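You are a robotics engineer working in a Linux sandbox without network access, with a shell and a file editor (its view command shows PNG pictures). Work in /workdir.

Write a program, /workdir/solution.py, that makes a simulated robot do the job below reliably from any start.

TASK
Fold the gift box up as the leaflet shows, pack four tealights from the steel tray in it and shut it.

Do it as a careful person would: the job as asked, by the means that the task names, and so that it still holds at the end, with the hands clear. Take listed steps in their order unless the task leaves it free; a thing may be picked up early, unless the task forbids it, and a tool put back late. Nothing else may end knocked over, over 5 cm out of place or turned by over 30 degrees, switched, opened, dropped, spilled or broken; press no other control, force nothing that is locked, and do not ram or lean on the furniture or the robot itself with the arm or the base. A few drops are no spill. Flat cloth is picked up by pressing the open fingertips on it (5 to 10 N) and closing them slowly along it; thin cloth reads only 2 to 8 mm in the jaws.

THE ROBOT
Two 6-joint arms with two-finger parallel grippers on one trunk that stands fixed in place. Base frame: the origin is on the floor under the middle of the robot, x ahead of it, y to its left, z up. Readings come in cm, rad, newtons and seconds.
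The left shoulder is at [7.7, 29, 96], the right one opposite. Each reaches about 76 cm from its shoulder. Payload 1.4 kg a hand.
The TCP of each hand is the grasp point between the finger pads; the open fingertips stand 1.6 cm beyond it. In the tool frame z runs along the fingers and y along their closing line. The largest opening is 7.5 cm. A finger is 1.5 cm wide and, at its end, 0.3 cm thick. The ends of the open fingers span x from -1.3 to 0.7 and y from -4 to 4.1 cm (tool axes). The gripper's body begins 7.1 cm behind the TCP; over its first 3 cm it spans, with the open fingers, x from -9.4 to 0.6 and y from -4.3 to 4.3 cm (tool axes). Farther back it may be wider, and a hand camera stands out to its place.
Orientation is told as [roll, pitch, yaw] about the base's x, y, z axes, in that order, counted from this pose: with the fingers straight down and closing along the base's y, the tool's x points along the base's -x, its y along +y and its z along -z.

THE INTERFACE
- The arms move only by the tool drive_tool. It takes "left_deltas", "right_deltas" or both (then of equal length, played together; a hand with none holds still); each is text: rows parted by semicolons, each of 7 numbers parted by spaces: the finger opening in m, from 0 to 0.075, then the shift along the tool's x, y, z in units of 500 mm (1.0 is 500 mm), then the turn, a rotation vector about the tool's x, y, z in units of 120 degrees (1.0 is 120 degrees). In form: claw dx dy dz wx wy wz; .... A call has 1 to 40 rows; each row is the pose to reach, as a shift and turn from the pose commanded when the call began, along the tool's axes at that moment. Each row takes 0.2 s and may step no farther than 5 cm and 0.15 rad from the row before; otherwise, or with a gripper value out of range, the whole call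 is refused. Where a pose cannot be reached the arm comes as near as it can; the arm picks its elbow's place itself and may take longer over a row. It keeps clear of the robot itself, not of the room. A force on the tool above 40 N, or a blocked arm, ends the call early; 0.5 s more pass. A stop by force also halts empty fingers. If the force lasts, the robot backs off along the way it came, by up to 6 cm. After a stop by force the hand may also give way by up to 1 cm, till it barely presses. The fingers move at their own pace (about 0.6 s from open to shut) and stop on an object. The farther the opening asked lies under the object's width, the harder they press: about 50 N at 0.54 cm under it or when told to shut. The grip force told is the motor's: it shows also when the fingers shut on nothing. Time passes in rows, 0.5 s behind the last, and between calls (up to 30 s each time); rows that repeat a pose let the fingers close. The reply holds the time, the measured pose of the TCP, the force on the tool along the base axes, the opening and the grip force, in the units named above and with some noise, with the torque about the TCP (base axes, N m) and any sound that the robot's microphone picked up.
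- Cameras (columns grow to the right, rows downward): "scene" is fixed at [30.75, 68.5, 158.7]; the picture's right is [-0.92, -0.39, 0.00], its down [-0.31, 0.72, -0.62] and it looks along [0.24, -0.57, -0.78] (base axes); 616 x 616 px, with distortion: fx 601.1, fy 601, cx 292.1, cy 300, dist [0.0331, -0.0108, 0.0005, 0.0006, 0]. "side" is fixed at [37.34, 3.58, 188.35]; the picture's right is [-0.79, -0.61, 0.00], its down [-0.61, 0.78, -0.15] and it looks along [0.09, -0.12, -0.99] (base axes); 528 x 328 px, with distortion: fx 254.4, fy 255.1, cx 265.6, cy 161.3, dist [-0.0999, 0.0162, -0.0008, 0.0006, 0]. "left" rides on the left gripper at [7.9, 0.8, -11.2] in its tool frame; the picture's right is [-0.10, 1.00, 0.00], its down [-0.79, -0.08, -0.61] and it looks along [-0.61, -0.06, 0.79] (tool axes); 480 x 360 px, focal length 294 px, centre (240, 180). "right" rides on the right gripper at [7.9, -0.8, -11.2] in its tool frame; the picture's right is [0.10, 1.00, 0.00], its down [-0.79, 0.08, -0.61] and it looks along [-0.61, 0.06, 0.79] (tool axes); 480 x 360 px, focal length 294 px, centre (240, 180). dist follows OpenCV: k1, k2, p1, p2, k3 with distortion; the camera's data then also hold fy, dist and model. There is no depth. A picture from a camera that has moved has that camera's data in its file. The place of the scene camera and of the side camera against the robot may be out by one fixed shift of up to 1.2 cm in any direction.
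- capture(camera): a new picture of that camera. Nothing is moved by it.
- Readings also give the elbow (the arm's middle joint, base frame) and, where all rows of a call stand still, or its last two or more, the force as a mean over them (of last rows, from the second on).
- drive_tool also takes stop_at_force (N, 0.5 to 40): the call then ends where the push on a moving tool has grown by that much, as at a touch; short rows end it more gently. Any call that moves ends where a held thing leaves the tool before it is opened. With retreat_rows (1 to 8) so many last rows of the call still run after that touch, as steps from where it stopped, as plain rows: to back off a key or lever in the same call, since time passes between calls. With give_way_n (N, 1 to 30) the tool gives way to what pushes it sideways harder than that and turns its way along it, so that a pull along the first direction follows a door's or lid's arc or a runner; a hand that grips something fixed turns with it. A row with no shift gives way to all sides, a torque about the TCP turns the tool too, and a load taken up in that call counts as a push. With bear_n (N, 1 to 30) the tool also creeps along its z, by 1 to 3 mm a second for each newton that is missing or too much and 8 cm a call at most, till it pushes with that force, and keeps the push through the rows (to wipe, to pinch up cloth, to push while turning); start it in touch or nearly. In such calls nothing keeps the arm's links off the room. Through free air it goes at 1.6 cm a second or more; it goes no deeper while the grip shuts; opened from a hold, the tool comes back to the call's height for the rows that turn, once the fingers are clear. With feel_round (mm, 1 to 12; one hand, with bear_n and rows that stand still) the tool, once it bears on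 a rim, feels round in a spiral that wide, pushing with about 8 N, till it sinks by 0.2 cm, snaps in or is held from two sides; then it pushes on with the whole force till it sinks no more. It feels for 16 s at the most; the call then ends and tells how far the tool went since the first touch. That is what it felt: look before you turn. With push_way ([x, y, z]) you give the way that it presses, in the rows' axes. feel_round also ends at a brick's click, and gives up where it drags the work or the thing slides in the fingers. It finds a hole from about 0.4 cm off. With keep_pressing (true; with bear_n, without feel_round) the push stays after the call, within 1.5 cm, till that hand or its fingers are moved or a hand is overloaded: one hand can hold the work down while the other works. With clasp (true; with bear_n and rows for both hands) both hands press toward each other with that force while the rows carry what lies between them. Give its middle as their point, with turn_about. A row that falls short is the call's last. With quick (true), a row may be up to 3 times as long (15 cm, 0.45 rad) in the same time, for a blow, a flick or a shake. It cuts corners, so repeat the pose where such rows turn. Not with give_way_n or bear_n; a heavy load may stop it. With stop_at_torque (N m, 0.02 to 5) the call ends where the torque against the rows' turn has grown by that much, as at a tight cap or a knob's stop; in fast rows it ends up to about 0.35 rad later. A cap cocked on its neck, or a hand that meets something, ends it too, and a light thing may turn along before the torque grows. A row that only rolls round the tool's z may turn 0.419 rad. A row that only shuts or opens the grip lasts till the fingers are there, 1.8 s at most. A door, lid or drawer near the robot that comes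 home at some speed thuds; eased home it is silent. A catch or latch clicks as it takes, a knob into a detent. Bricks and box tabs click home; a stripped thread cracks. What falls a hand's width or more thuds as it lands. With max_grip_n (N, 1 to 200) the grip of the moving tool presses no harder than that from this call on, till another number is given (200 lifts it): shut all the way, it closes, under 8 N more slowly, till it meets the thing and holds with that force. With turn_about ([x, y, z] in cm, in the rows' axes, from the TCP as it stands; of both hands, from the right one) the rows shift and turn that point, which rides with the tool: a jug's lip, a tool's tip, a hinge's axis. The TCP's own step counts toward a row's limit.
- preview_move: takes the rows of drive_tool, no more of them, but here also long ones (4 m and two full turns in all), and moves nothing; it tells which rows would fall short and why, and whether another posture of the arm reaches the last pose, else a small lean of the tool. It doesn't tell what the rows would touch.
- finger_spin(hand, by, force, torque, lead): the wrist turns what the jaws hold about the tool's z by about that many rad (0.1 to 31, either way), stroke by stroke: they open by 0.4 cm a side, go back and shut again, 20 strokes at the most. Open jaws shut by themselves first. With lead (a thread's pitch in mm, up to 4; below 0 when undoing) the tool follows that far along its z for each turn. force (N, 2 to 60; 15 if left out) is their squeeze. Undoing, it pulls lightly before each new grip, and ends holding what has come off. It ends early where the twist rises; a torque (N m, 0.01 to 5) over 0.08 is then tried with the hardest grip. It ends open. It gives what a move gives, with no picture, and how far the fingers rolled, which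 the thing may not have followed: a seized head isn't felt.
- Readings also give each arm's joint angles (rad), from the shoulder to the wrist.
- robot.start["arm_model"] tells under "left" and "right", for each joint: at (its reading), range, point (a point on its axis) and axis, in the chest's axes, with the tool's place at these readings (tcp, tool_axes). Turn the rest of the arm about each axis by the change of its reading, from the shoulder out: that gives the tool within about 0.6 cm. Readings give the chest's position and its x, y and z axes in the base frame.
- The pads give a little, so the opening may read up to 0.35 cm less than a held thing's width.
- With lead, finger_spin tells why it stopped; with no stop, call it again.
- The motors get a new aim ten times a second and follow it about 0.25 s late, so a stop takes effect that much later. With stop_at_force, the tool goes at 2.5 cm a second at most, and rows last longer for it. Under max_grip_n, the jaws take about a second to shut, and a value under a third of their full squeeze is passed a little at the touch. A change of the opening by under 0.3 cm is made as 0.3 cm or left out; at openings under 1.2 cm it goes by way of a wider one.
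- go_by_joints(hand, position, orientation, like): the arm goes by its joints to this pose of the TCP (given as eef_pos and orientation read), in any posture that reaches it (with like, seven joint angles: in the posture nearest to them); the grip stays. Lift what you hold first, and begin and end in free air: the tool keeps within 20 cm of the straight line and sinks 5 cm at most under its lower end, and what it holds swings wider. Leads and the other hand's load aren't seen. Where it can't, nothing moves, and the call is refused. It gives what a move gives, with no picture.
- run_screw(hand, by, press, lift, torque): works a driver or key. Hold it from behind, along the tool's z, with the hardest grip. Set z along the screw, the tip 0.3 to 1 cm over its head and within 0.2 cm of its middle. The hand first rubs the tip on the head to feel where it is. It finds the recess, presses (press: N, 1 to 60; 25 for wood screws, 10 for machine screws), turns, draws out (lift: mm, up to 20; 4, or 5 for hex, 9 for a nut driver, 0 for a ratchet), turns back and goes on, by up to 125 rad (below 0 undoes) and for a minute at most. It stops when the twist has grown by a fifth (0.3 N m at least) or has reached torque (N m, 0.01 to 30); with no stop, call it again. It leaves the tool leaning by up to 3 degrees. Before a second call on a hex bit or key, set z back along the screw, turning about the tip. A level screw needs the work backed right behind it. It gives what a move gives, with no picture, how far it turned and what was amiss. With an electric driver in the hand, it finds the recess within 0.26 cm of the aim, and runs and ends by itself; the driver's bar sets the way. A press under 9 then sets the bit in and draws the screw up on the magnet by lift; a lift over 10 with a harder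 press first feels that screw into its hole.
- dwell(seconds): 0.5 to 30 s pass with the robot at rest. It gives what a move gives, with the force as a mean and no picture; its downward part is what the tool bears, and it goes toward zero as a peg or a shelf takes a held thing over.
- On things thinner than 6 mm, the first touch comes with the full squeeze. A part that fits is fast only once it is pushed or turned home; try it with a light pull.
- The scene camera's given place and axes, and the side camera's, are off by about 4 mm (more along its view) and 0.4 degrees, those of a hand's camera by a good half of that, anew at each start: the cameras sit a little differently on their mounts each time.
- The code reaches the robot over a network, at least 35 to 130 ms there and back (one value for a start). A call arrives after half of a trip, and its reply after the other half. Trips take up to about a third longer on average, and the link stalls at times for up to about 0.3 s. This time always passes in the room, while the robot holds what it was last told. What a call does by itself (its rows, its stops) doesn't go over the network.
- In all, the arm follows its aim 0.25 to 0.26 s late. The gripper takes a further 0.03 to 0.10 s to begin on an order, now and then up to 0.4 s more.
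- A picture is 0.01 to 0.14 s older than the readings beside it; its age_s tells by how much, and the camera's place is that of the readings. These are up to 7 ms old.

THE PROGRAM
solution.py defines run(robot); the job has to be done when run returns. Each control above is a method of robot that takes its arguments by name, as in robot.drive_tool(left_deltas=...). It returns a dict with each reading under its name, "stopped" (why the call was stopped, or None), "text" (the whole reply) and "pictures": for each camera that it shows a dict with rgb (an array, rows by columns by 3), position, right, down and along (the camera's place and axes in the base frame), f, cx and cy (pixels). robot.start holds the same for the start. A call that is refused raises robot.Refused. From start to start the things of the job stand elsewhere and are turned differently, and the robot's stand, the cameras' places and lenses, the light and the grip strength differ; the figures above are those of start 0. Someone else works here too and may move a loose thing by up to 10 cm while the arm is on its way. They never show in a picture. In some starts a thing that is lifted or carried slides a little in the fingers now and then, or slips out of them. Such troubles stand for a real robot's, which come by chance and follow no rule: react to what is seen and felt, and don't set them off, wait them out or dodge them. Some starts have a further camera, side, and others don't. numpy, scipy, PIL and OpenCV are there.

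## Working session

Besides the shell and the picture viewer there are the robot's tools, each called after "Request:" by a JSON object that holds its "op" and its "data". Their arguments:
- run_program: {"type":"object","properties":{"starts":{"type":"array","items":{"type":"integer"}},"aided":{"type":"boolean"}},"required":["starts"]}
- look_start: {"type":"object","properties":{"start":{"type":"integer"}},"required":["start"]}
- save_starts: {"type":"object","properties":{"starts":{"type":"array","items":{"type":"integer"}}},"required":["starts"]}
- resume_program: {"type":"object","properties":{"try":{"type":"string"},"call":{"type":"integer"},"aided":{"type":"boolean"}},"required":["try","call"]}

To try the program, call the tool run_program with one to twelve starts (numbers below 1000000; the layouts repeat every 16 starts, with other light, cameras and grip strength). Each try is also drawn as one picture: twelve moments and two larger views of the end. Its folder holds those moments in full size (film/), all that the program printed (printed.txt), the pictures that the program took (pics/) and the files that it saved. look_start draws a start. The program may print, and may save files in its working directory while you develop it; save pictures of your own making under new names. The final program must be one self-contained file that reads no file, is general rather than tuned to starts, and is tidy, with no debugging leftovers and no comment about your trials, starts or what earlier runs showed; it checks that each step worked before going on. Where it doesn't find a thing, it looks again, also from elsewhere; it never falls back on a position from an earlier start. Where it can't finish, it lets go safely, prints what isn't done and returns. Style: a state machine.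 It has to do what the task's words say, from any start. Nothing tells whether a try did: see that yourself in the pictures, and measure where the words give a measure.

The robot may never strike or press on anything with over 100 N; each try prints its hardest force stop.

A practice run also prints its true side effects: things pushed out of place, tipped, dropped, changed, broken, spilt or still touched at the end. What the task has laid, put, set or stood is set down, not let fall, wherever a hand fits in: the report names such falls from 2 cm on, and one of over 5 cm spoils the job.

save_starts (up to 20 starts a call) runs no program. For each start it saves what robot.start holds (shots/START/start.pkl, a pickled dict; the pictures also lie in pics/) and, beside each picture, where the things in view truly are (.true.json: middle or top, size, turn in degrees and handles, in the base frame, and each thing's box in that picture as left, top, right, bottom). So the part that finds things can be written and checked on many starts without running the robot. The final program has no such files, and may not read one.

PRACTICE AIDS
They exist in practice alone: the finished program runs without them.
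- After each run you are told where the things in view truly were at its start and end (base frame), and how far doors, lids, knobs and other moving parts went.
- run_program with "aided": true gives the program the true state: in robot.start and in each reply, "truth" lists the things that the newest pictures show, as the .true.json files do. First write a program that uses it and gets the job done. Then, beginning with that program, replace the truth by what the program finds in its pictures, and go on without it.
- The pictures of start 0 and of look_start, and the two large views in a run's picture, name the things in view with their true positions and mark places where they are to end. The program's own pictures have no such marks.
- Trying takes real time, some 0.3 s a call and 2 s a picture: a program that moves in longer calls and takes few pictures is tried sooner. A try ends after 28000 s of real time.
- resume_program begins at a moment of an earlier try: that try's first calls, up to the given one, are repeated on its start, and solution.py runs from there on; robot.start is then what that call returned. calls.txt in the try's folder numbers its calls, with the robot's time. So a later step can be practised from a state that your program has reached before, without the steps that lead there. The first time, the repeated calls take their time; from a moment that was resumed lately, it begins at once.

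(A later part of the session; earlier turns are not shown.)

```bash
cd /workdir && cat src/g_packing.py src/h_job.py
```

```text
    # -- the lid

    def back_angles(self):
        angles = self.belief.angles
        return angles["back"], angles["lid"]

    def expect_back(self, *pairs):
        self.belief.guesses = [{"back": back, "lid": lid} for back, lid in pairs]
        self.belief.expect_shift(0.6, 2)

    def lid_section(self, hand):
        return Section(self.arms[hand], "back", samples=[(-8, 0), (-8, 30), (3, 30)])

    def stop_front(self, hand):
        """Stand shut fingers before the front wall, so that the box cannot slide that way."""
        cut = Section(self.arms[hand], "front", samples=[(0, 18), (0, 35)])
        self.approach(hand, cut.stop((-3, 12), 10).tip, 0)
        self.look(hand)
        self.move(hand, cut.stop((-2.5, 8), 35), cut.stop((-2, 3), 35), cut.stop((-0.6, 3), 35, speed=1))
        self.holding.add(hand)
        return cut

    def lift_by_wing(self, hand):
        """Lift the lid by a wing, so that its end stays off the table."""
        belief = self.belief
        cut = min((Section(self.arms[hand], hinge, 24, [(0, 0)]) for hinge in ("wing+", "wing-")),
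                  key=lambda cut: cut.awkwardness)

        def stop(lift, gap=0):
            wing = panel_poses(belief.box, {**belief.angles, "back": 0.8 * lift, "lid": 0.2 * lift})[cut.hinge]
            point = apply(wing, (side_of(cut.hinge) * (PANELS["wing+"].pivot[0] + 1.9), 24, CARD / 2))
            upright = cut.stop((0, 0), 90 - belief.angles[cut.hinge]).tip[:3, :3]
            return Stop(pose(rotation(belief.box[:3, 0] * np.radians(0.67 * lift)) @ upright, point), gap, speed=2)

        self.approach(hand, backed_off(stop(0), 9).tip, 4)
        self.look(hand)
        self.expect_back((12, 0), (0, 0), (25, 3))
        self.move(hand, backed_off(stop(0, 4), 7), backed_off(stop(0, 4), 4), stop(0, 4))
        self.settle(hand)
        self.grip(hand, 0, 12)
        self.move(hand, *[stop(lift) for lift in (10, 20, 30, 40)])
        self.move(hand, stop(52), stop(65))
        self.wait(2)
        self.move(hand, *[stop(lift) for lift in (52, 40, 28)])
        self.grip(hand, 4, 12)
        self.move(hand, backed_off(stop(28, 4), 6))
        self.approach(hand, self.lid_section(hand).stop((-19, 19), 10).tip, 7.5)
        self.look(hand)

    def sweep_lid(self, hand):
        """Slide a finger under the lid's end and sweep the back wall upright."""
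        cut = self.lid_section(hand)
        self.approach(hand, cut.stop((-19, 19), 10).tip, 7.5)
        self.look(hand)
        back, lid = self.back_angles()
        x, z = on_lid(back, lid, LID)
        low = max(0.5, z - 2.5)
        self.expect_back((45, 10), (back, lid), (30, 5), (55, 20), (60, 40))
        self.move(hand, *[cut.stop(point, 50, OUTER, 7.5, speed=speed) for point, speed in (
            ((x - 4, z + 7), 3), ((x - 2.5, low), 1.5), ((x + 2, low), 1.5))])
        way = ((back + 10, 8, 50, 14.3), (max(back + 15, 35), 11, 50, 14), (55, 12, 50, 13.8),
               (75, 14, 48, 13.5), (88, 24, 45, 13.2), (90, 36, 42, 13))
        self.move(hand, *[cut.stop(on_lid(b, l, along), lean, OUTER, 7.5, 0.5 * heading(b + l + 90), 2)
                          for b, l, lean, along in way])
        self.wait(1.5)
        self.move(hand, cut.stop(on_lid(80, 22, 13), 45, OUTER, 7.5, speed=2),
                  cut.stop(on_lid(55, 15, 13.5), 48, OUTER, 7.5, speed=2),
                  cut.stop(on_lid(55, 15, 13.5) + [-11, 2], 50, OUTER, 7.5))
        self.look(hand)

    def close_lid(self, hand, front):
        """One hand, astride the back corner, brings the lid down. The other, which waits in the
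        section `front`, folds the flap in and stays at the rim as a shoehorn for it."""
        belief, helper, cut = self.belief, front.arm.hand, self.lid_section(hand)

        def astride(back, lid, push=0.0, speed=1.5, off=0.0):
            lean = np.interp(back + lid, (65, 90, 120, 157, 180), (50, 42, 38, 34, 14))
            inward = heading(back + lid + 90)
            off += CARD / 2 + 0.35 * max(0, inward @ [cos(lean), sin(lean)])
            point = on_lid(back, lid, np.interp(back + lid, (157, 180), (6.3, 6.9)), off)
            return cut.stop(point, lean, INNER, 7.5, push * inward, speed)

        def at_flap(lid, flap, offset, push=0.0, speed=1.2):
            x, z = on_panels([90, lid, flap], [WALL, LID, FLAP], 0)
            return front.stop(np.array([2 * HALF_LENGTH - x, z]) - offset, 18, force=(push, 0), speed=speed)

        def at_rim(x, z, push=0.0):
            return front.stop((x, z), 22, force=(push, 0), speed=0.8)

        back, lid = self.back_angles()
        upright = max(lid + 10, 25)
        self.parked.discard(hand)
        self.move(hand, cut.stop((-24, 14), 45, gap=7.5))
        self.expect_back((50, 50), (45, 15), (65, 55), (55, 30), (90, 90), (80, 75))
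        self.move(hand, astride(back, lid, speed=2.5, off=3), astride(back, lid, off=0.5),
                  astride((back + 90) / 2, (lid + upright) / 2, 1), astride(90, upright, 1))
        self.move(hand, *[astride(90, fold, 2) for fold in np.linspace(upright, 67, 4)[1:]])
        self.settle(hand)
        self.move(helper, front.stop((-3, 3), 35), front.stop((-4, 8.5), 18))
        self.settle(helper)
        belief.guesses = [{"lid": fold} for fold in (64, 54, 74)]
        belief.expect_angle("back", 90, 1)
        belief.loosen(3, "flap")
        self.look(helper)
        lid, flap = belief.angles["lid"], belief.angles["flap"]
        self.expect_back((90, 92), (50, 55), (80, 75), (65, 55), (90, 80), (45, 25))
        belief.expect_angle("flap", 70, 12)
        self.move(helper, at_flap(lid, flap, (1.3, 1.1)), at_flap(lid, flap, (0.3, 1.0), 1),
                  *[at_flap(lid, fold, (0.3, 1.0), 3) for fold in np.linspace(flap, 100, 4)[1:]])
        self.move_both({hand: [astride(90, 72, 4, 0.5)], helper: [at_flap(69, 103, (0.3, 1.0), 4, 0.8)]})
        self.move_both({hand: [astride(90, 79, 6, 0.5)], helper: [at_rim(1.3, 5.0, 4)]})
        self.move(hand, astride(90, 88, 13, 0.5))
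        self.wait(1)
        self.move_both({hand: [astride(90, 90, 10, 0.5)], helper: [at_rim(0.4, 6.0), at_rim(-2.5, 6.2)]})
        self.wait(1.5)
        self.move(hand, astride(90, 90), astride(90, 90, off=2.5),
                  cut.stop((-3, 14), 25, gap=7.5), cut.stop((-16, 22), 15, gap=7.5))
        self.move(helper, front.stop((-5, 12), 18))
        self.holding.discard(helper)
        self.look(helper)

    def push_box(self, hand, distance):
        """Push the shut box to the robot's left, with two fingers on its wall."""
        belief = self.belief

        def stop(travel, height, speed=2.5):
            yaw = azimuth(belief.box[:3, 1] * np.sign(belief.box[1, 1]))
            point = belief.box[:3, 3] + rz(yaw) @ [travel - HALF_LENGTH - 1.3, 0, height]
            return Stop(pose(attitude(yaw, 25), point), 7.5, speed=speed)

        self.approach(hand, stop(-3, 13).tip, 7.5)
        self.look(hand)
        goal = shift(*(stop(distance, 0).tip - stop(0, 0).tip)[:2, 3]) @ belief.box
        self.move(hand, stop(-2, 9), stop(-2, 2.8), stop(distance, 2.8, 1), stop(distance - 2, 2.8),
                  stop(distance - 3, 13))
        belief.expect_box(goal, 1.0, 4)
        self.look(hand)

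    # -- the tray and the tealights

    def tealights(self, view, height=None):
        self.belief.see_fingertips(view)
        height = self.belief.table + WAX if height is None else height
        return view.find_tealights(self.belief.camera(view)[0], height)

    def see_tray(self, hand):
        """Whether the tray shows in the hand's camera, near where it is believed to be."""
        view = self.view(hand)
        self.belief.see_fingertips(view)
        found = find_tray(view, self.belief.camera(view)[0], self.tray, self.belief.table)
        if found is not None:
            self.tray = found
        return found is not None

    def locate_tray(self, hand):
        """Look at the tray from above, if need be from several sides."""
        for aside in ((0, 0, 0), (0, 8, 0), (0, -8, 0), (-7, 0, 0)):
            self.approach(hand, self.arms[hand].viewpoint(self.tray[:3, 3] + aside, 40), 0)
            if self.see_tray(hand):
                return
        raise Failed("the tray is not to be seen")

    def slide_tray(self, hand, goal):
        """Take the tray by the middle of one side of its rim and slide it to a place."""
        arm, tray = self.arms[hand], self.tray
        grasps = [pose(rz(side)) @ pose(attitude(fin, lean), (TRAY_HALF - 0.3, 0, 0))
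                  for side, fin, lean in product((0, 90, 180, 270), (90, -90), (0, 15, 30))]
        grasp = min(grasps, key=lambda grasp: arm.awkwardness(tray @ grasp, goal @ grasp) + 3 * grasp[2, 2])
        self.approach(hand, tray @ grasp @ shift(3, 0, -15), 0)
        if not self.see_tray(hand) or apart(self.tray, tray)[0] > 3:
            raise Failed("the tray is not where it was")
        start, end = Stop(self.tray @ grasp, 4.5, speed=1), Stop(goal @ grasp, 0, speed=2)
        self.move(hand, backed_off(start, 8), backed_off(start, 3))
        self.settle(hand)
        self.move(hand, start)
        if arm.tip[2, 3] > start.tip[2, 3] + 0.9:
            raise Failed("the fingers are not astride the tray's rim")
        self.grip(hand, 0)
        if self.tray_home is None:
            self.tray_home = self.tray
        try:
            self.move(hand, end)
            self.settle(hand)
        finally:
            self.tray = arm.tip @ inverse(grasp)
        self.grip(hand, 3.5)
        self.move(hand, backed_off(Stop(end.tip), 10))

    def holds_tealight(self, hand):
        arm = self.arms[hand]
        return arm.gap == 0 and 1.5 < arm.opening < 5.6 and arm.squeeze > 3

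    def over(self, hand, point, height, gap, speed=2.5):
        return Stop(self.arms[hand].reaching(np.r_[point[:2], self.belief.table + height], 28), gap, speed=speed)

    def take_tealight(self, hand, light):
        for _ in range(3):
            self.move(hand, backed_off(self.over(hand, light, 1, 7), 11, 3.5))
            seen = self.tealights(self.view(hand))
            if not seen:
                raise Failed("the tealight is not where it was")
            nearest = min(seen, key=lambda point: np.linalg.norm(point - light))
            moved, light = np.linalg.norm(nearest - light) > 2.5, nearest
            if not moved:
                break
        self.move(hand, backed_off(self.over(hand, light, 1, 7), 2.8), self.over(hand, light, 0.8, 7, 1.2))
        self.settle(hand)
        self.grip(hand, 0, 12)
        if not self.holds_tealight(hand):
            raise Failed("the fingers have missed the tealight")

    def set_tealight(self, hand, place):
        """Carry the tealight just over the walls and stand it at a place on the box's floor."""
        arm, belief, height = self.arms[hand], self.belief, 8.0
        self.move(hand, self.over(hand, arm.tip[:3, 3], height, 0),
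                  self.over(hand, apply(belief.box, place), height, 0, 3), through=False)
        view = self.look(hand)
        offsets = [point - arm.tip[:3, 3] for point in self.tealights(view, arm.tip[2, 3] + 1.3)]
        offset = min(offsets + [np.full(3, 9.0)], key=np.linalg.norm)
        point = apply(belief.box, place) - offset * (np.linalg.norm(offset[:2]) < 2)
        self.move(hand, self.over(hand, point, 6.8, 0), self.over(hand, point, 3.4, 0), through=False)
        self.settle(hand)
        self.move(hand, self.over(hand, point, 0.55, 0, 1), through=False)
        if arm.tip[2, 3] > belief.table + 2.6:
            raise Failed("something is under the tealight")
        self.grip(hand, 6.2)
        self.move(hand, self.over(hand, point, 11, 6.2))


# ---------------------------------------------------------------- the state machine

SIDES, WINGS = ("side+", "side-"), ("wing+", "wing-")
PLACES = [np.array([x, y, WAX]) for y in (-2.7, 3.5) for x in (-3.1, 3.1)]  # in the box's frame
TRAY_ASIDE = -39.5  # the y at which the tray is clear of the blank
VISITS = 12  # of one state, before the job is given up


class Job(Hands):
    """Each state is a method that does what the belief shows to be lacking, and returns the next."""

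    def __init__(self, robot):
        super().__init__(robot)
        self.goal = self.front_hand = self.lid_hand = None
        self.place = self.front_stop = None

    # -- helpers

    def survey(self, turn):
        """Look over the table with all cameras until two of them agree on the box."""
        belief = self.belief
        for x, y in ((42, 22), (46, 36), (36, 16)):
            for hand, sign in zip(HANDS, (1, -1)):
                self.rise(hand)
                self.parked.discard(hand)
                self.swing(hand, self.arms[hand].viewpoint(np.array([x, sign * y, belief.table]), 45))
            views = [self.view(name) for name in (*self.fixed_cameras, *HANDS)]
            belief.expect_box(belief.search(views, 36, turn), 1.5, 3)
            if sum(belief.see(view) for view in views) >= 2:
                return views
        raise Lost("the box is not to be seen")

    def recover(self, trouble):
        for hand in HANDS:
            if not self.holds_tealight(hand):
                self.let_go(hand)
        self.belief.expect_shift(0.6, 2)
        place, self.work_place = self.work_place, None
        try:
            if isinstance(trouble, Lost):
                self.survey(32)
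            if place is not None and not self.box_is_at(place):
                self.carry(place)
        finally:
            self.work_place = place

    def raise_side(self, hinges, hands):
        cut = min((Section(self.arms[hand], hinge, along) for hand in hands for hinge in hinges
                   for along in (-4, 0, 4)), key=lambda cut: cut.awkwardness + 0.05 * abs(cut.along))
        self.fold_up(cut, WALL, 79, seconds=1)

    def hold_for_front(self):
        if self.lid_hand not in self.holding:
            arm = self.arms[self.front_hand]
            cut = Section(arm, "front")
            busy = [self.ear_stop(arm, "front ear" + tag, fold) for tag in "+-" for fold in (0, 90, 150)]
            busy += [cut.stop((-6, 3), -30), cut.stop((0, 1.5)), self.sweep_stop(cut, 83, 113)]
            self.hold_floor(self.lid_hand, [stop.tip for stop in busy])

    def lights_in_box(self):
        """The tealights that show when the right hand looks into the box, in the box's frame."""
        self.approach("right", self.arms["right"].viewpoint(self.belief.box[:3, 3], 35), 7)
        view = self.look("right")
        return [apply(inverse(self.belief.box), point) for point in self.tealights(view)]

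    def spare_tealight(self):
        """One that stands outside the box: in the tray, or wherever it has got to."""
        box, tray = self.belief.box, self.tray[:3, 3]
        for point in (tray, tray + (0, 12, 0), (tray + box[:3, 3]) / 2, box[:3, 3] - (0, 10, 0),
                      tray - (10, 0, 0), tray + (8, 0, 0)):
            self.approach("right", self.arms["right"].viewpoint(point, 36), 7)
            lights = [light for light in self.tealights(self.view("right"))
                      if np.abs(apply(inverse(box), light)[:2]).max() > HALF_LENGTH]
            if lights:
                return min(lights, key=self.arms["right"].radius)
        raise Failed("no more tealights are to be seen")

    def lid_is_shut(self):
        back, lid = self.back_angles()
        return back > 80 and back + lid > 173

    # -- states

    def find_things(self):
        belief = self.belief
        self.park("right")
        views = self.survey(180)
        lights = [light for view in views for light in view.find_tealights(belief.camera(view)[0], belief.table + WAX)]
        self.tray = shift(*np.median(lights, 0)) if lights else shift(belief.box[0, 3], -22, belief.table)
        # The box is worked on between the arms, its lid to one side, no farther out than the blank lay.
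        lid_right = belief.box[1, 1] < 0
        self.front_hand, self.lid_hand = HANDS if lid_right else HANDS[::-1]
        farthest = max(apply(belief.box, panel.corners)[:, 0].max() for panel in PANELS.values())
        self.goal = pose(rz(180 * lid_right), (min(41, farthest - 11.7), 6 if lid_right else -4.5, belief.table))
        return self.move_tray_aside

    def move_tray_aside(self):
        self.locate_tray("right")
        x, _, z = self.tray[:3, 3]
        aside = pose(rz(90 * round(azimuth(self.tray[:, 0]) / 90)), (np.clip(x, 39, 45), TRAY_ASIDE, z))
        if self.tray[1, 3] + TRAY_HALF * np.abs(self.tray[1, :2]).sum() < TRAY_ASIDE + TRAY_HALF + 1.5:
            return self.raise_first_side
        self.slide_tray("right", aside)
        return self.move_tray_aside

    def raise_first_side(self):
        angles = self.belief.angles
        self.raise_side([hinge for hinge in SIDES if angles[hinge] > 8] or SIDES, HANDS)
        return self.bring_box

    def bring_box(self):
        if not self.box_is_at(self.goal):
            self.carry(self.goal)
            return self.bring_box
        self.work_place = self.goal
        return self.raise_second_side

    def raise_second_side(self):
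        for hinge in SIDES:
            if self.belief.angles[hinge] < 77:
                self.raise_side([hinge], [self.front_hand])
        return self.fold_front_ears

    def fold_front_ears(self):
        self.hold_for_front()
        for tag in "+-":
            if self.belief.angles["front ear" + tag] < 70:
                self.fold_ear(self.front_hand, "front ear" + tag, 70)
        for hinge in SIDES:
            if self.belief.angles[hinge] < 78:
                self.right_wall(self.front_hand, hinge)
                return self.fold_front_ears
        return self.raise_front_wall

    def raise_front_wall(self):
        if self.front_angles()[0] > 25:
            return self.roll_front_wall
        self.hold_for_front()
        self.sweep_front(self.front_hand)
        return self.raise_front_wall

    def roll_front_wall(self):
        front, roll = self.front_angles()
        if front > 82 and roll > 165:
            return self.fold_back_ears
        self.hold_for_front()
        self.tuck_front(self.front_hand)
        return self.roll_front_wall

    def fold_back_ears(self):
        self.holding.discard(self.lid_hand)
        self.hold_front(self.front_hand)
        for tag in "+-":
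            if self.belief.angles["back ear" + tag] < 76:
                self.fold_ear(self.lid_hand, "back ear" + tag, 76)
        self.let_go(self.front_hand)
        return self.raise_wings

    def raise_wings(self):
        for hinge in WINGS:
            if self.belief.angles[hinge] < 86:
                self.fold_up(Section(self.arms[self.lid_hand], hinge, 22.5), WING, 86, seconds=4)
        return self.raise_flap

    def raise_flap(self):
        # Only the spring of this crease keeps the lid shut, so it is not laid over.
        self.fold_up(Section(self.arms[self.lid_hand], "flap"), FLAP, 44)
        return self.pack

    def pack(self):
        if not self.holds_tealight("right"):
            lights = [p for p in self.lights_in_box() if np.abs(p[:2]).max() < HALF_LENGTH]
            if len(lights) >= 4:
                return self.raise_lid
            rooms = [min([np.linalg.norm(p - place) for p in lights] + [5.6]) for place in PLACES]
            self.place = PLACES[int(np.argmax(rooms))]
            self.take_tealight("right", self.spare_tealight())
        self.set_tealight("right", self.place)
        return self.pack

    def raise_lid(self):
        back, lid = self.back_angles()
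        if back > 33:
            return self.shut_lid
        if self.front_hand not in self.holding:
            self.front_stop = self.stop_front(self.front_hand)
        if on_lid(back, lid, LID)[1] < 1.5:
            self.lift_by_wing(self.lid_hand)
        else:
            self.sweep_lid(self.lid_hand)
        return self.raise_lid

    def shut_lid(self):
        if self.lid_is_shut():
            return self.make_room
        if self.front_hand not in self.holding:
            self.front_stop = self.stop_front(self.front_hand)
            self.approach(self.lid_hand, self.lid_section(self.lid_hand).stop((-21, 22), 15).tip, 7.5)
            self.look(self.lid_hand)
        self.close_lid(self.lid_hand, self.front_stop)
        return self.shut_lid

    def make_room(self):
        self.work_place = None
        if self.tray_home is None:
            return self.check
        edge = self.tray_home[1, 3] + TRAY_HALF * np.abs(self.tray_home[1, :2]).sum()
        lack = edge + 2 + HALF_LENGTH - self.belief.box[1, 3]
        if lack < 0:
            return self.return_tray
        self.push_box("right", lack + 2)
        return self.make_room

    def return_tray(self):
        self.locate_tray("right")
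        distance, angle = apart(self.tray, self.tray_home)
        if distance < 2.5 and np.degrees(angle) < 12:
            return self.check
        self.slide_tray("right", self.tray_home)
        return self.return_tray

    def check(self):
        for hand in HANDS:
            self.park(hand)
        return None


def run(robot):
    job = Job(robot)
    state, trouble, visits = job.find_things, None, Counter()
    while state is not None:
        visits[state] += 1
        if visits[state] > VISITS:
            print(f"Not done: {state.__name__.replace('_', ' ')} and what follows ({trouble}).")
            return
        try:
            if trouble is not None:
                job.recover(trouble)
            state, trouble = state(), None
        except (Failed, robot.Refused) as error:
            trouble = error
    print("Done.")
```

```bash
cd /workdir && cat dev.py solution.py; cat src/b_box.py; cat runs/067_start12/log.txt | cut -c1-260 | head -40
```

```text
"""Development wrapper (not part of the solution)."""
import glob, pickle, os, sys, time, traceback
SRC=''.join(open(f).read() for f in sorted(glob.glob('/workdir/src/*.py')))
START=int(os.getcwd().split('start')[-1]) if 'start' in os.getcwd() else -1
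ALL=os.path.abspath('all.py') if START>=0 else '/workdir/v/all.py'
open(ALL,'w').write(SRC)
exec(compile(SRC,ALL,'exec'),globals())
np.set_printoptions(linewidth=220,suppress=True,precision=2)
TRUE={'front wall':'front','wall top':'rim','inner wall':'inner','back wall':'back','lid':'lid','lid flap':'flap','right side':'side+','left side':'side-','right front ear':'front ear+','left front ear':'front ear-','right back ear':'back ear+','left back ear':'back ear-','right lid wing':'wing+','left lid wing':'wing-'}
def short(n): return n.replace('front ear','fe').replace('back ear','be').replace('side','s').replace('wing','w').replace('front','fr').replace('inner','in').replace('back','bk').replace('flap','fl')
def where(k=3):
    st=[f.name for f in traceback.extract_stack() if f.filename==ALL and f.name not in('run','call','play','move','move_both','trace','steps','view')]
    return '/'.join(st[-k:])
class Enough(BaseException): pass
class Spy:
    """Wraps the robot: counts calls, keeps the truth."""
    def __init__(s,robot,n=0):
        s.r=robot; s.start=robot.start; s.Refused=robot.Refused; s.n=n; s.truth={}; s.lights=[]; s.last=robot.start; s.job=None; s.before={}
        s.trace=open('trace.txt','w',buffering=1); s.note(robot.start); s.picture=None
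    def note(s,r):
        if 't' in r: s.last=r
        for t in r.get('truth') or []: s.truth[t['name']]=dict(t,n=s.n)
        if r.get('truth'): s.lights=[t for t in r['truth'] if t['name']=='tealight']
        txt=[l for l in r.get('text','').split('\n') if l.strip() and not l.startswith(('t:','left_','right_','chest','truth')) and 'so far' not in l and 'picture' not in l and 'joints allow' not in l and l.strip()!='taken']
        if txt or r.get('stopped'): print('   [%d] %s !!'%(s.n,where(2)),[t[:170].replace('; the commanded pose is now the measured one','') for t in txt] or r.get('stopped'))
    def __getattr__(s,k):
        def f(**a):
            s.n+=1; r=getattr(s.r,k)(**a); s.note(r)
            if k=='capture': s.picture=r['pictures'][a['camera']]
            elif s.job is not None:
                line='[%d] %.0f %s'%(s.n,s.last['t'],where(2))+('' if k=='drive_tool' else ' '+k[:5]); I=inverse(s.job.belief.box); g=lambda v:','.join('%.1f'%x for x in v)
                for h in HANDS:
                    if h+'_deltas' in a or a.get('hand')==h:
                        arm=s.job.arms[h]; arm.read(r); p=(I@arm.tip)[:3,3]; d=(I@arm.aimed_tip)[:3,3]
                        line+=' %s %s err %s g%.1f N%.0f'%(h[0],g(p),g(p-d),arm.opening,arm.squeeze)
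                now=s.now(); ch=' '.join('%s=%.0f'%(short(h),v) for h,v in now.items() if abs(v-s.before.get(h,0))>0.9); s.before.update({h:v for h,v in now.items() if abs(v-s.before.get(h,0))>0.9})
                print(line,'|',ch,'|',s.box(),file=s.trace)
            return r
        return f
    def now(s): return {TRUE[n[9:]]:t['now'] for n,t in sorted(s.truth.items()) if 'now' in t and n[9:] in TRUE}
    def fresh(s,h): return any(TRUE.get(n[9:])==h and t['n']==s.n for n,t in s.truth.items())
    def box(s):
        b=s.truth.get('gift box'); return '' if not b else '%.1f %.1f %.0f'%(*b['centre'][:2],b['yaw'])+(' tilt %s'%b['tilt'] if b['tilt'] else '')
def draw(belief,view,k=1):
    im=cv2.resize(view.rgb[:,:,::-1],None,fx=k,fy=k,interpolation=cv2.INTER_CUBIC).copy()
    e,idx,_,noise=belief.edge_rows(view)
    if len(idx):
        off,ok=view.find_edges(*e,4); ok&=np.abs(off)<0.6*noise+0.6
        for a,c,o in zip(e[0],e[2],ok): cv2.circle(im,tuple(((a+.5)*k*8).astype(int)-4),9,[(0,160,0),(255,0,0),(0,255,255),(255,255,0)][c] if o else (0,0,255),-1,cv2.LINE_AA,3)
    return im
def compare(b,now,box,said=None,fresh=lambda h:True):
    out=''
    if box: out='box %.1f %.1f %.0f z%.1f |'%(*(b.x[:2]-box['centre'][:2]),wrap(np.degrees(b.x[2])-box['yaw']),b.table-74)
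    for h,a in b.angles.items():
        t=now.get(h); bad=t is not None and fresh(h) and abs(a-t)>(6 if h not in('rim','inner') else 15)
        if (bad or abs(a-(said or {}).get(h,0))>4):
            out+=' %s=%.0f~%.0f'%(short(h),a,b.doubt(h))+('' if t is None else '(%.0f%s)'%(t,'' if fresh(h) else '?'))+'*'*int(bad)
            if said is not None: said[h]=a
    return out
_see,_fit,_view=Belief.see,Belief.fit,Body.view
SAID={}; SPY=None; FITS=[]
def fit(self,view):
    r=_fit(self,view); FITS.append((r[0].sum(),r[1].sum())); return r
def see(self,view):
    if SPY is None: return _see(self,view)
    os.makedirs('looks',exist_ok=True); FITS.clear(); spy=SPY; n=view.n
    pickle.dump(dict(name=view.name,picture=view.picture,joints=view.joints,gaps=view.gaps,belief={k:v for k,v in self.__dict__.items()},now=view.now,fresh=view.fresh,box=spy.truth.get('gift box'),where=where(4),lights=spy.lights),open('looks/%03d.pkl'%n,'wb'))
    t=time.process_time(); ok=_see(self,view); best=max(FITS,key=lambda f:f[0]-.6*f[1])
    cv2.imwrite('looks/%03d.jpg'%n,draw(self,view))
    print('[%d] %s %s %d/%d x%d%s'%(n,where(2).replace('/look',''),view.name[0:2],*best,len(FITS),'' if ok else ' LOST'),compare(self,view.now,spy.truth.get('gift box'),SAID,lambda h:h in view.fresh))
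    return ok
def view(self,name):
    v=_view(self,name); v.n=SPY.n; v.picture=SPY.picture; v.now=SPY.now(); v.fresh=[h for h in HINGES if SPY.fresh(h)]; return v
Belief.see,Belief.fit,Body.view=see,fit,view
_tray=find_tray
def find_tray(view,camera,near,table):
    m=_tray(view,camera,near,table); t=SPY.truth.get('steel tray') if SPY else None
    if SPY:
        os.makedirs('looks',exist_ok=True); pickle.dump(dict(name=view.name,picture=view.picture,camera=camera,near=near,table=table,tray=t),open('looks/tray%03d.pkl'%view.n,'wb'))
        print('[%d] tray'%SPY.n,None if m is None else '%.1f %.1f %.0f'%(*m[:2,3],azimuth(m[:,0])),'true',t and (t['centre'][:2],t['yaw']))
    return m
_lights=Hands.tealights
def tealights(self,view,height=None):
    L=_lights(self,view,height); T=[np.array(t['centre']) for t in SPY.lights]
    os.makedirs('looks',exist_ok=True); pickle.dump(dict(name=view.name,picture=view.picture,camera=self.belief.camera(view)[0],height=height,table=self.belief.table,lights=SPY.lights),open('looks/lights%03d.pkl'%view.n,'wb'))
    print('[%d] %s lights %d/%d'%(SPY.n,where(1),len(L),len(T)),*['%.1f,%.1f'%tuple(min((p-t for t in T),key=lambda d:np.linalg.norm(d[:2]))[:2]) for p in L if T]); return L
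Hands.tealights=tealights
def checkpoint(job,name):
    r=job.robot; job.robot=None; os.makedirs('cp',exist_ok=True)
    pickle.dump((job,name,r.n,r.truth),open('cp/%03d_%s.pkl'%(r.n,name),'wb')); job.robot=r
def restore(path,robot):
    global SPY
    job,name,n,truth=pickle.load(open(path,'rb')); SPY=job.robot=Spy(robot,n); SPY.truth={**truth,**SPY.truth}; SPY.job=job
    for k,v in Job(SPY).__dict__.items(): job.__dict__.setdefault(k,v)
    return job,name
def drive(job,state,until=None,troubles=3,limit=2500,repeats=4):
    """The solution's own loop, with a log."""
    spy=job.robot; trouble=None; visits=Counter(); t0=time.time()
    try:
        while state is not None and state.__name__!=until:
            name=state.__name__; visits[name]+=1
            if visits[name]>repeats+5*(name=='pack') or spy.last['t']>limit: print('ENOUGH in',name); break
            try:
                if trouble is not None: job.recover(trouble)
                checkpoint(job,name); print('== %s (call %d, t %.0f, real %.0f)'%(name,spy.n,spy.last['t'],time.time()-t0))
                state,trouble=state(),None
            except (Failed,spy.Refused) as e:
                trouble=e; troubles-=1; print('TROUBLE',type(e).__name__,e,'in','/'.join(f.name for f in traceback.extract_tb(e.__traceback__)[1:4]))
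                if troubles<0: break
        if state is not None and trouble is None: checkpoint(job,state.__name__)
    except Exception: traceback.print_exc(file=sys.stdout)
    print('END',state and state.__name__,'call',spy.n,'t %.0f real %.0f'%(spy.last['t'],time.time()-t0),' '.join('%s=%.0f'%(short(h),v) for h,v in spy.now().items()),'|',spy.box())
def begin(robot):
    global SPY
    SPY=Spy(robot); job=SPY.job=Job(SPY); return job
if START>=0: sys.stdout=open('log.txt','w',buffering=1)
import sys; sys.path.insert(0,'/workdir')
import dev
from dev import *
def run(robot):
    job=dev.begin(robot); dev.drive(job,job.find_things,until='raise_first_side'); spy=job.robot
    cut=min((Section(job.arms[h],hinge,al) for h in HANDS for hinge in SIDES for al in(-4,0,4)),key=lambda c:c.awkwardness+0.05*abs(c.along))
    hand=cut.arm.hand; job.approach(hand,cut.stop((-1,14)).tip); job.look(hand); job.move(hand,cut.stop(job.HOVER,gap=7.5))
    _rel=Hands.release; res=[]
    def rel(s,cut,foot,lean):
        s.view(hand); res.append('%s: g%.1f s%.0f foot %.1f %.2f trim %.1f'%(list(dev.NICK.values()),cut.arm.opening,spy.now()[cut.hinge],*foot,cut.trim)); _rel(s,cut,foot,lean)
    Hands.release=rel
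    for share,inw,grip in((0.4,0,16),(0.4,5,16),(0.4,0,9),(0,0,16),(0,5,12),(0.7,3,12),(-0.3,3,9),(0.4,0,24)):
        dev.NICK.update({'share':share,'in':inw,'grip':grip})
        try:
            job.belief.expect_fold(cut.hinge,0); job.look(hand); job.pinch(cut,WALL,0,top=16)
        except Failed as e: res.append(str(e)[:80]); job.recover(e); job.move(hand,cut.stop(job.HOVER,gap=7.5))
    print('RES',cut.hinge,cut.along,cut.yaw,hand); print('\n'.join('RES '+r for r in res))


# ---------------------------------------------------------------- the box's cut
# Box frame: origin under the middle of the floor, y toward the lid, z up.
# Panels of the +x side end in "+", their mirror images in "-".

CARD = 0.26
HALF_WIDTH, HALF_LENGTH, EAR_CREASE = 8.15, 8.65, 8.32
WALL, RIM, INNER_WALL, LID, FLAP, WING = 4.77, 0.68, 4.68, 16.3, 3.83, 4.01


class Panel:
    """A convex piece of card, hinged on its parent; the outline lies in the flat blank."""

    def __init__(self, parent, pivot, axis, outline):
        self.parent = parent
        self.pivot = np.array([*pivot, CARD / 2])
        self.axis = np.array([*axis, 0.0])
        outline = np.array(outline, float)
        self.corners = np.c_[outline, np.zeros(len(outline))]
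        sides = np.roll(outline, -1, 0) - outline
        outward = np.c_[sides[:, 1], -sides[:, 0], np.zeros(len(sides))]
        self.normals = np.vstack([outward, [0, 0, 1], [0, 0, -1]])
        self.levels = np.r_[(outward[:, :2] * outline).sum(1), CARD, 0]
        samples, tangents = [], []
        for corner, side in zip(outline, sides):
            length = np.linalg.norm(side)
            count = max(1, int(length / 0.55))
            samples += [[*(corner + side * (i + 0.5) / count), 0] for i in range(count)]
            tangents += [[*(side / length), 0]] * count
        self.samples, self.tangents = np.array(samples), np.array(tangents)
        self.on_crease = (np.abs(np.cross(self.samples - self.pivot, self.axis)[:, 2]) < 1e-6) & bool(parent)


def cut_blank():
    def mirror(outline):
        return [(-x, y) for x, y in outline][::-1]

    def whole(half):
        return half + mirror(half)

    panels = {
        "floor": Panel(None, (0, 0), (1, 0), whole([(8.15, -8.65), (8.15, 8.65)])),
        "front": Panel("floor", (0, -8.65), (-1, 0), whole([(8.2, -13.42), (8.2, -8.65)])),
        "rim": Panel("front", (0, -13.42), (-1, 0), whole([(7.9, -14.1), (8.1, -13.42)])),
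        "inner": Panel("rim", (0, -14.1), (-1, 0), whole([(7.55, -18.78), (7.85, -14.1)])),
        "back": Panel("floor", (0, 8.65), (1, 0), whole([(8.15, 8.65), (8.15, 13.42)])),
        "lid": Panel("back", (0, 13.42), (1, 0), whole([(7.65, 13.42), (7.65, 29.72)])),
        "flap": Panel("lid", (0, 29.72), (1, 0), whole([(7.1, 29.72), (6.0, 33.55)])),
    }
    for s, tag in ((1, "+"), (-1, "-")):
        sided = list if s > 0 else mirror
        panels["side" + tag] = Panel("floor", (8.15 * s, 0), (0, -s), sided(
            [(8.15, -8.32), (12.9, -8.32), (12.9, 8.32), (8.15, 8.32)]))
        panels["front ear" + tag] = Panel("side" + tag, (0, -8.32), (-1, 0), sided(
            [(8.4, -14.3), (11.65, -14.3), (12.7, -12.3), (12.7, -8.32), (8.4, -8.32)]))
        panels["back ear" + tag] = Panel("side" + tag, (0, 8.32), (1, 0), sided(
            [(8.45, 8.32), (12.72, 8.32), (12.72, 11.9), (11.66, 13.78), (8.45, 13.78)]))
        panels["wing" + tag] = Panel("lid", (7.65 * s, 0), (0, -s), sided(
            [(7.65, 13.9), (8.95, 14.5), (10.0, 15.6), (10.85, 16.8), (11.66, 18.3),
             (11.66, 27.4), (7.65, 28.8)]))
    return panels


PANELS = cut_blank()
NAMES = list(PANELS)
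HINGES = NAMES[1:]


def hangs_on(name, hinge):
    while name is not None and name != hinge:
        name = PANELS[name].parent
    return name is not None


PARENTS = np.array([NAMES.index(panel.parent or "floor") for panel in PANELS.values()])
MOVES_WITH = np.array([[hangs_on(name, hinge) for hinge in HINGES] for name in NAMES], float)


def panel_poses(box, angles):
    poses = {}
    for name, panel in PANELS.items():
        if panel.parent is None:
            poses[name] = box
        else:
            fold = turn_about(panel.axis * np.radians(angles.get(name, 0.0)), panel.pivot)
            poses[name] = poses[panel.parent] @ fold
    return poses


def first_hits(poses, origin, directions):
    """For each ray the index of the first panel that it meets (or -1), and how far off."""
    depth, index = np.full(len(directions), 1e9), np.full(len(directions), -1)
    for i, (name, panel) in enumerate(PANELS.items()):
        local = inverse(poses[name])
        rate = directions @ local[:3, :3].T @ panel.normals.T
        rate[np.abs(rate) < 1e-9] = 1e-9
        crossing = (panel.levels - panel.normals @ apply(local, origin)) / rate
        enters = np.where(rate < 0, crossing, 0).max(1)
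        leaves = np.where(rate > 0, crossing, 1e9).min(1)
        nearer = (enters < leaves) & (enters < depth)
        depth[nearer], index[nearer] = enters[nearer], i
    return index, depth


def heading(degrees):
    """In the upright plane across a crease (x inward, z up): where a panel folded so far points."""
    return np.array([-cos(degrees), sin(degrees)])


def on_panels(folds, lengths, off=CARD / 2):
    """In that plane: the end of a row of panels, moved `off` the last one's outer face."""
    total = np.cumsum(folds)
    return [0, CARD / 2] + heading(total) @ lengths + off * heading(total[-1] - 90)


def on_inner_wall(front, roll, along, off=CARD / 2):
    return on_panels([front, 0.55 * roll, 0.45 * roll], [WALL, RIM, along], off)


def on_lid(back, lid, along, off=CARD / 2):
    return on_panels([back, lid], [WALL, along], off)
== find_things (call 0, t 0, real 0)
[4] survey/<genexpr> sc 338/267 x1 box 1.1 -0.3 0 z0.1 |
[5] survey/<genexpr> si 212/181 x1 box 0.9 -0.3 0 z0.4 |
[6] survey/<genexpr> le 310/230 x1 box 0.3 -0.1 0 z0.2 |
[7] survey/<genexpr> ri 91/81 x1 box 0.4 -0.4 0 z0.1 |
== move_tray_aside (call 7, t 3, real 9)
[11] tray 53.1 -12.1 30 true ([53.0, -12.0], 28.0)
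[14] tray 53.1 -11.6 27 true ([53.0, -12.0], 28.0)
== move_tray_aside (call 24, t 25, real 30)
[27] tray 45.0 -40.2 0 true ([44.9, -39.3], 0.0)
END raise_first_side call 27 t 28 real 33 bk=-0 fr=-0 in=0 be-=0 fe-=-0 w-=0 s-=0 lid=0 fl=0 be+=0 fe+=-0 w+=0 s+=0 rim=-0 | 49.8 35.0 -169
[30] look le 172/128 x1 box 0.1 -0.2 0 z-0.1 |
[32] look le 145/109 x1 box -0.3 -0.4 -0 z-0.1 |
[41] look le 136/104 x1 box -0.1 -0.3 -0 z-0.1 |
[50] look le 138/106 x1 box -0.2 -0.2 -0 z-0.1 |
[59] look le 146/109 x1 box -0.4 -0.2 0 z-0.1 |
[68] look le 139/105 x1 box -0.4 -0.2 0 z-0.1 |
[77] look le 138/106 x1 box -0.2 -0.1 0 z-0.1 |
[86] look le 138/106 x1 box -0.3 -0.2 0 z-0.1 |
[95] look le 139/107 x1 box -0.4 -0.2 0 z-0.1 |
RES side+ 0 90 left
RES [0.4, 0, 16]: g3.5 s0 foot 1.2 -0.46 trim -1.4
RES [0.4, 5, 16]: g3.0 s0 foot 1.1 -0.39 trim -1.6
RES [0.4, 0, 9]: g3.9 s0 foot 1.1 -0.41 trim -1.5
RES [0, 0, 16]: g4.3 s0 foot 1.2 -0.40 trim -1.5
RES [0, 5, 12]: g4.4 s0 foot 1.2 -0.38 trim -1.6
RES [0.7, 3, 12]: g3.5 s0 foot 1.4 -0.36 trim -1.3
RES [-0.3, 3, 9]: g4.2 s0 foot 1.0 -0.38 trim -1.5
RES [0.4, 0, 24]: g4.2 s0 foot 1.2 -0.36 trim -1.5
```

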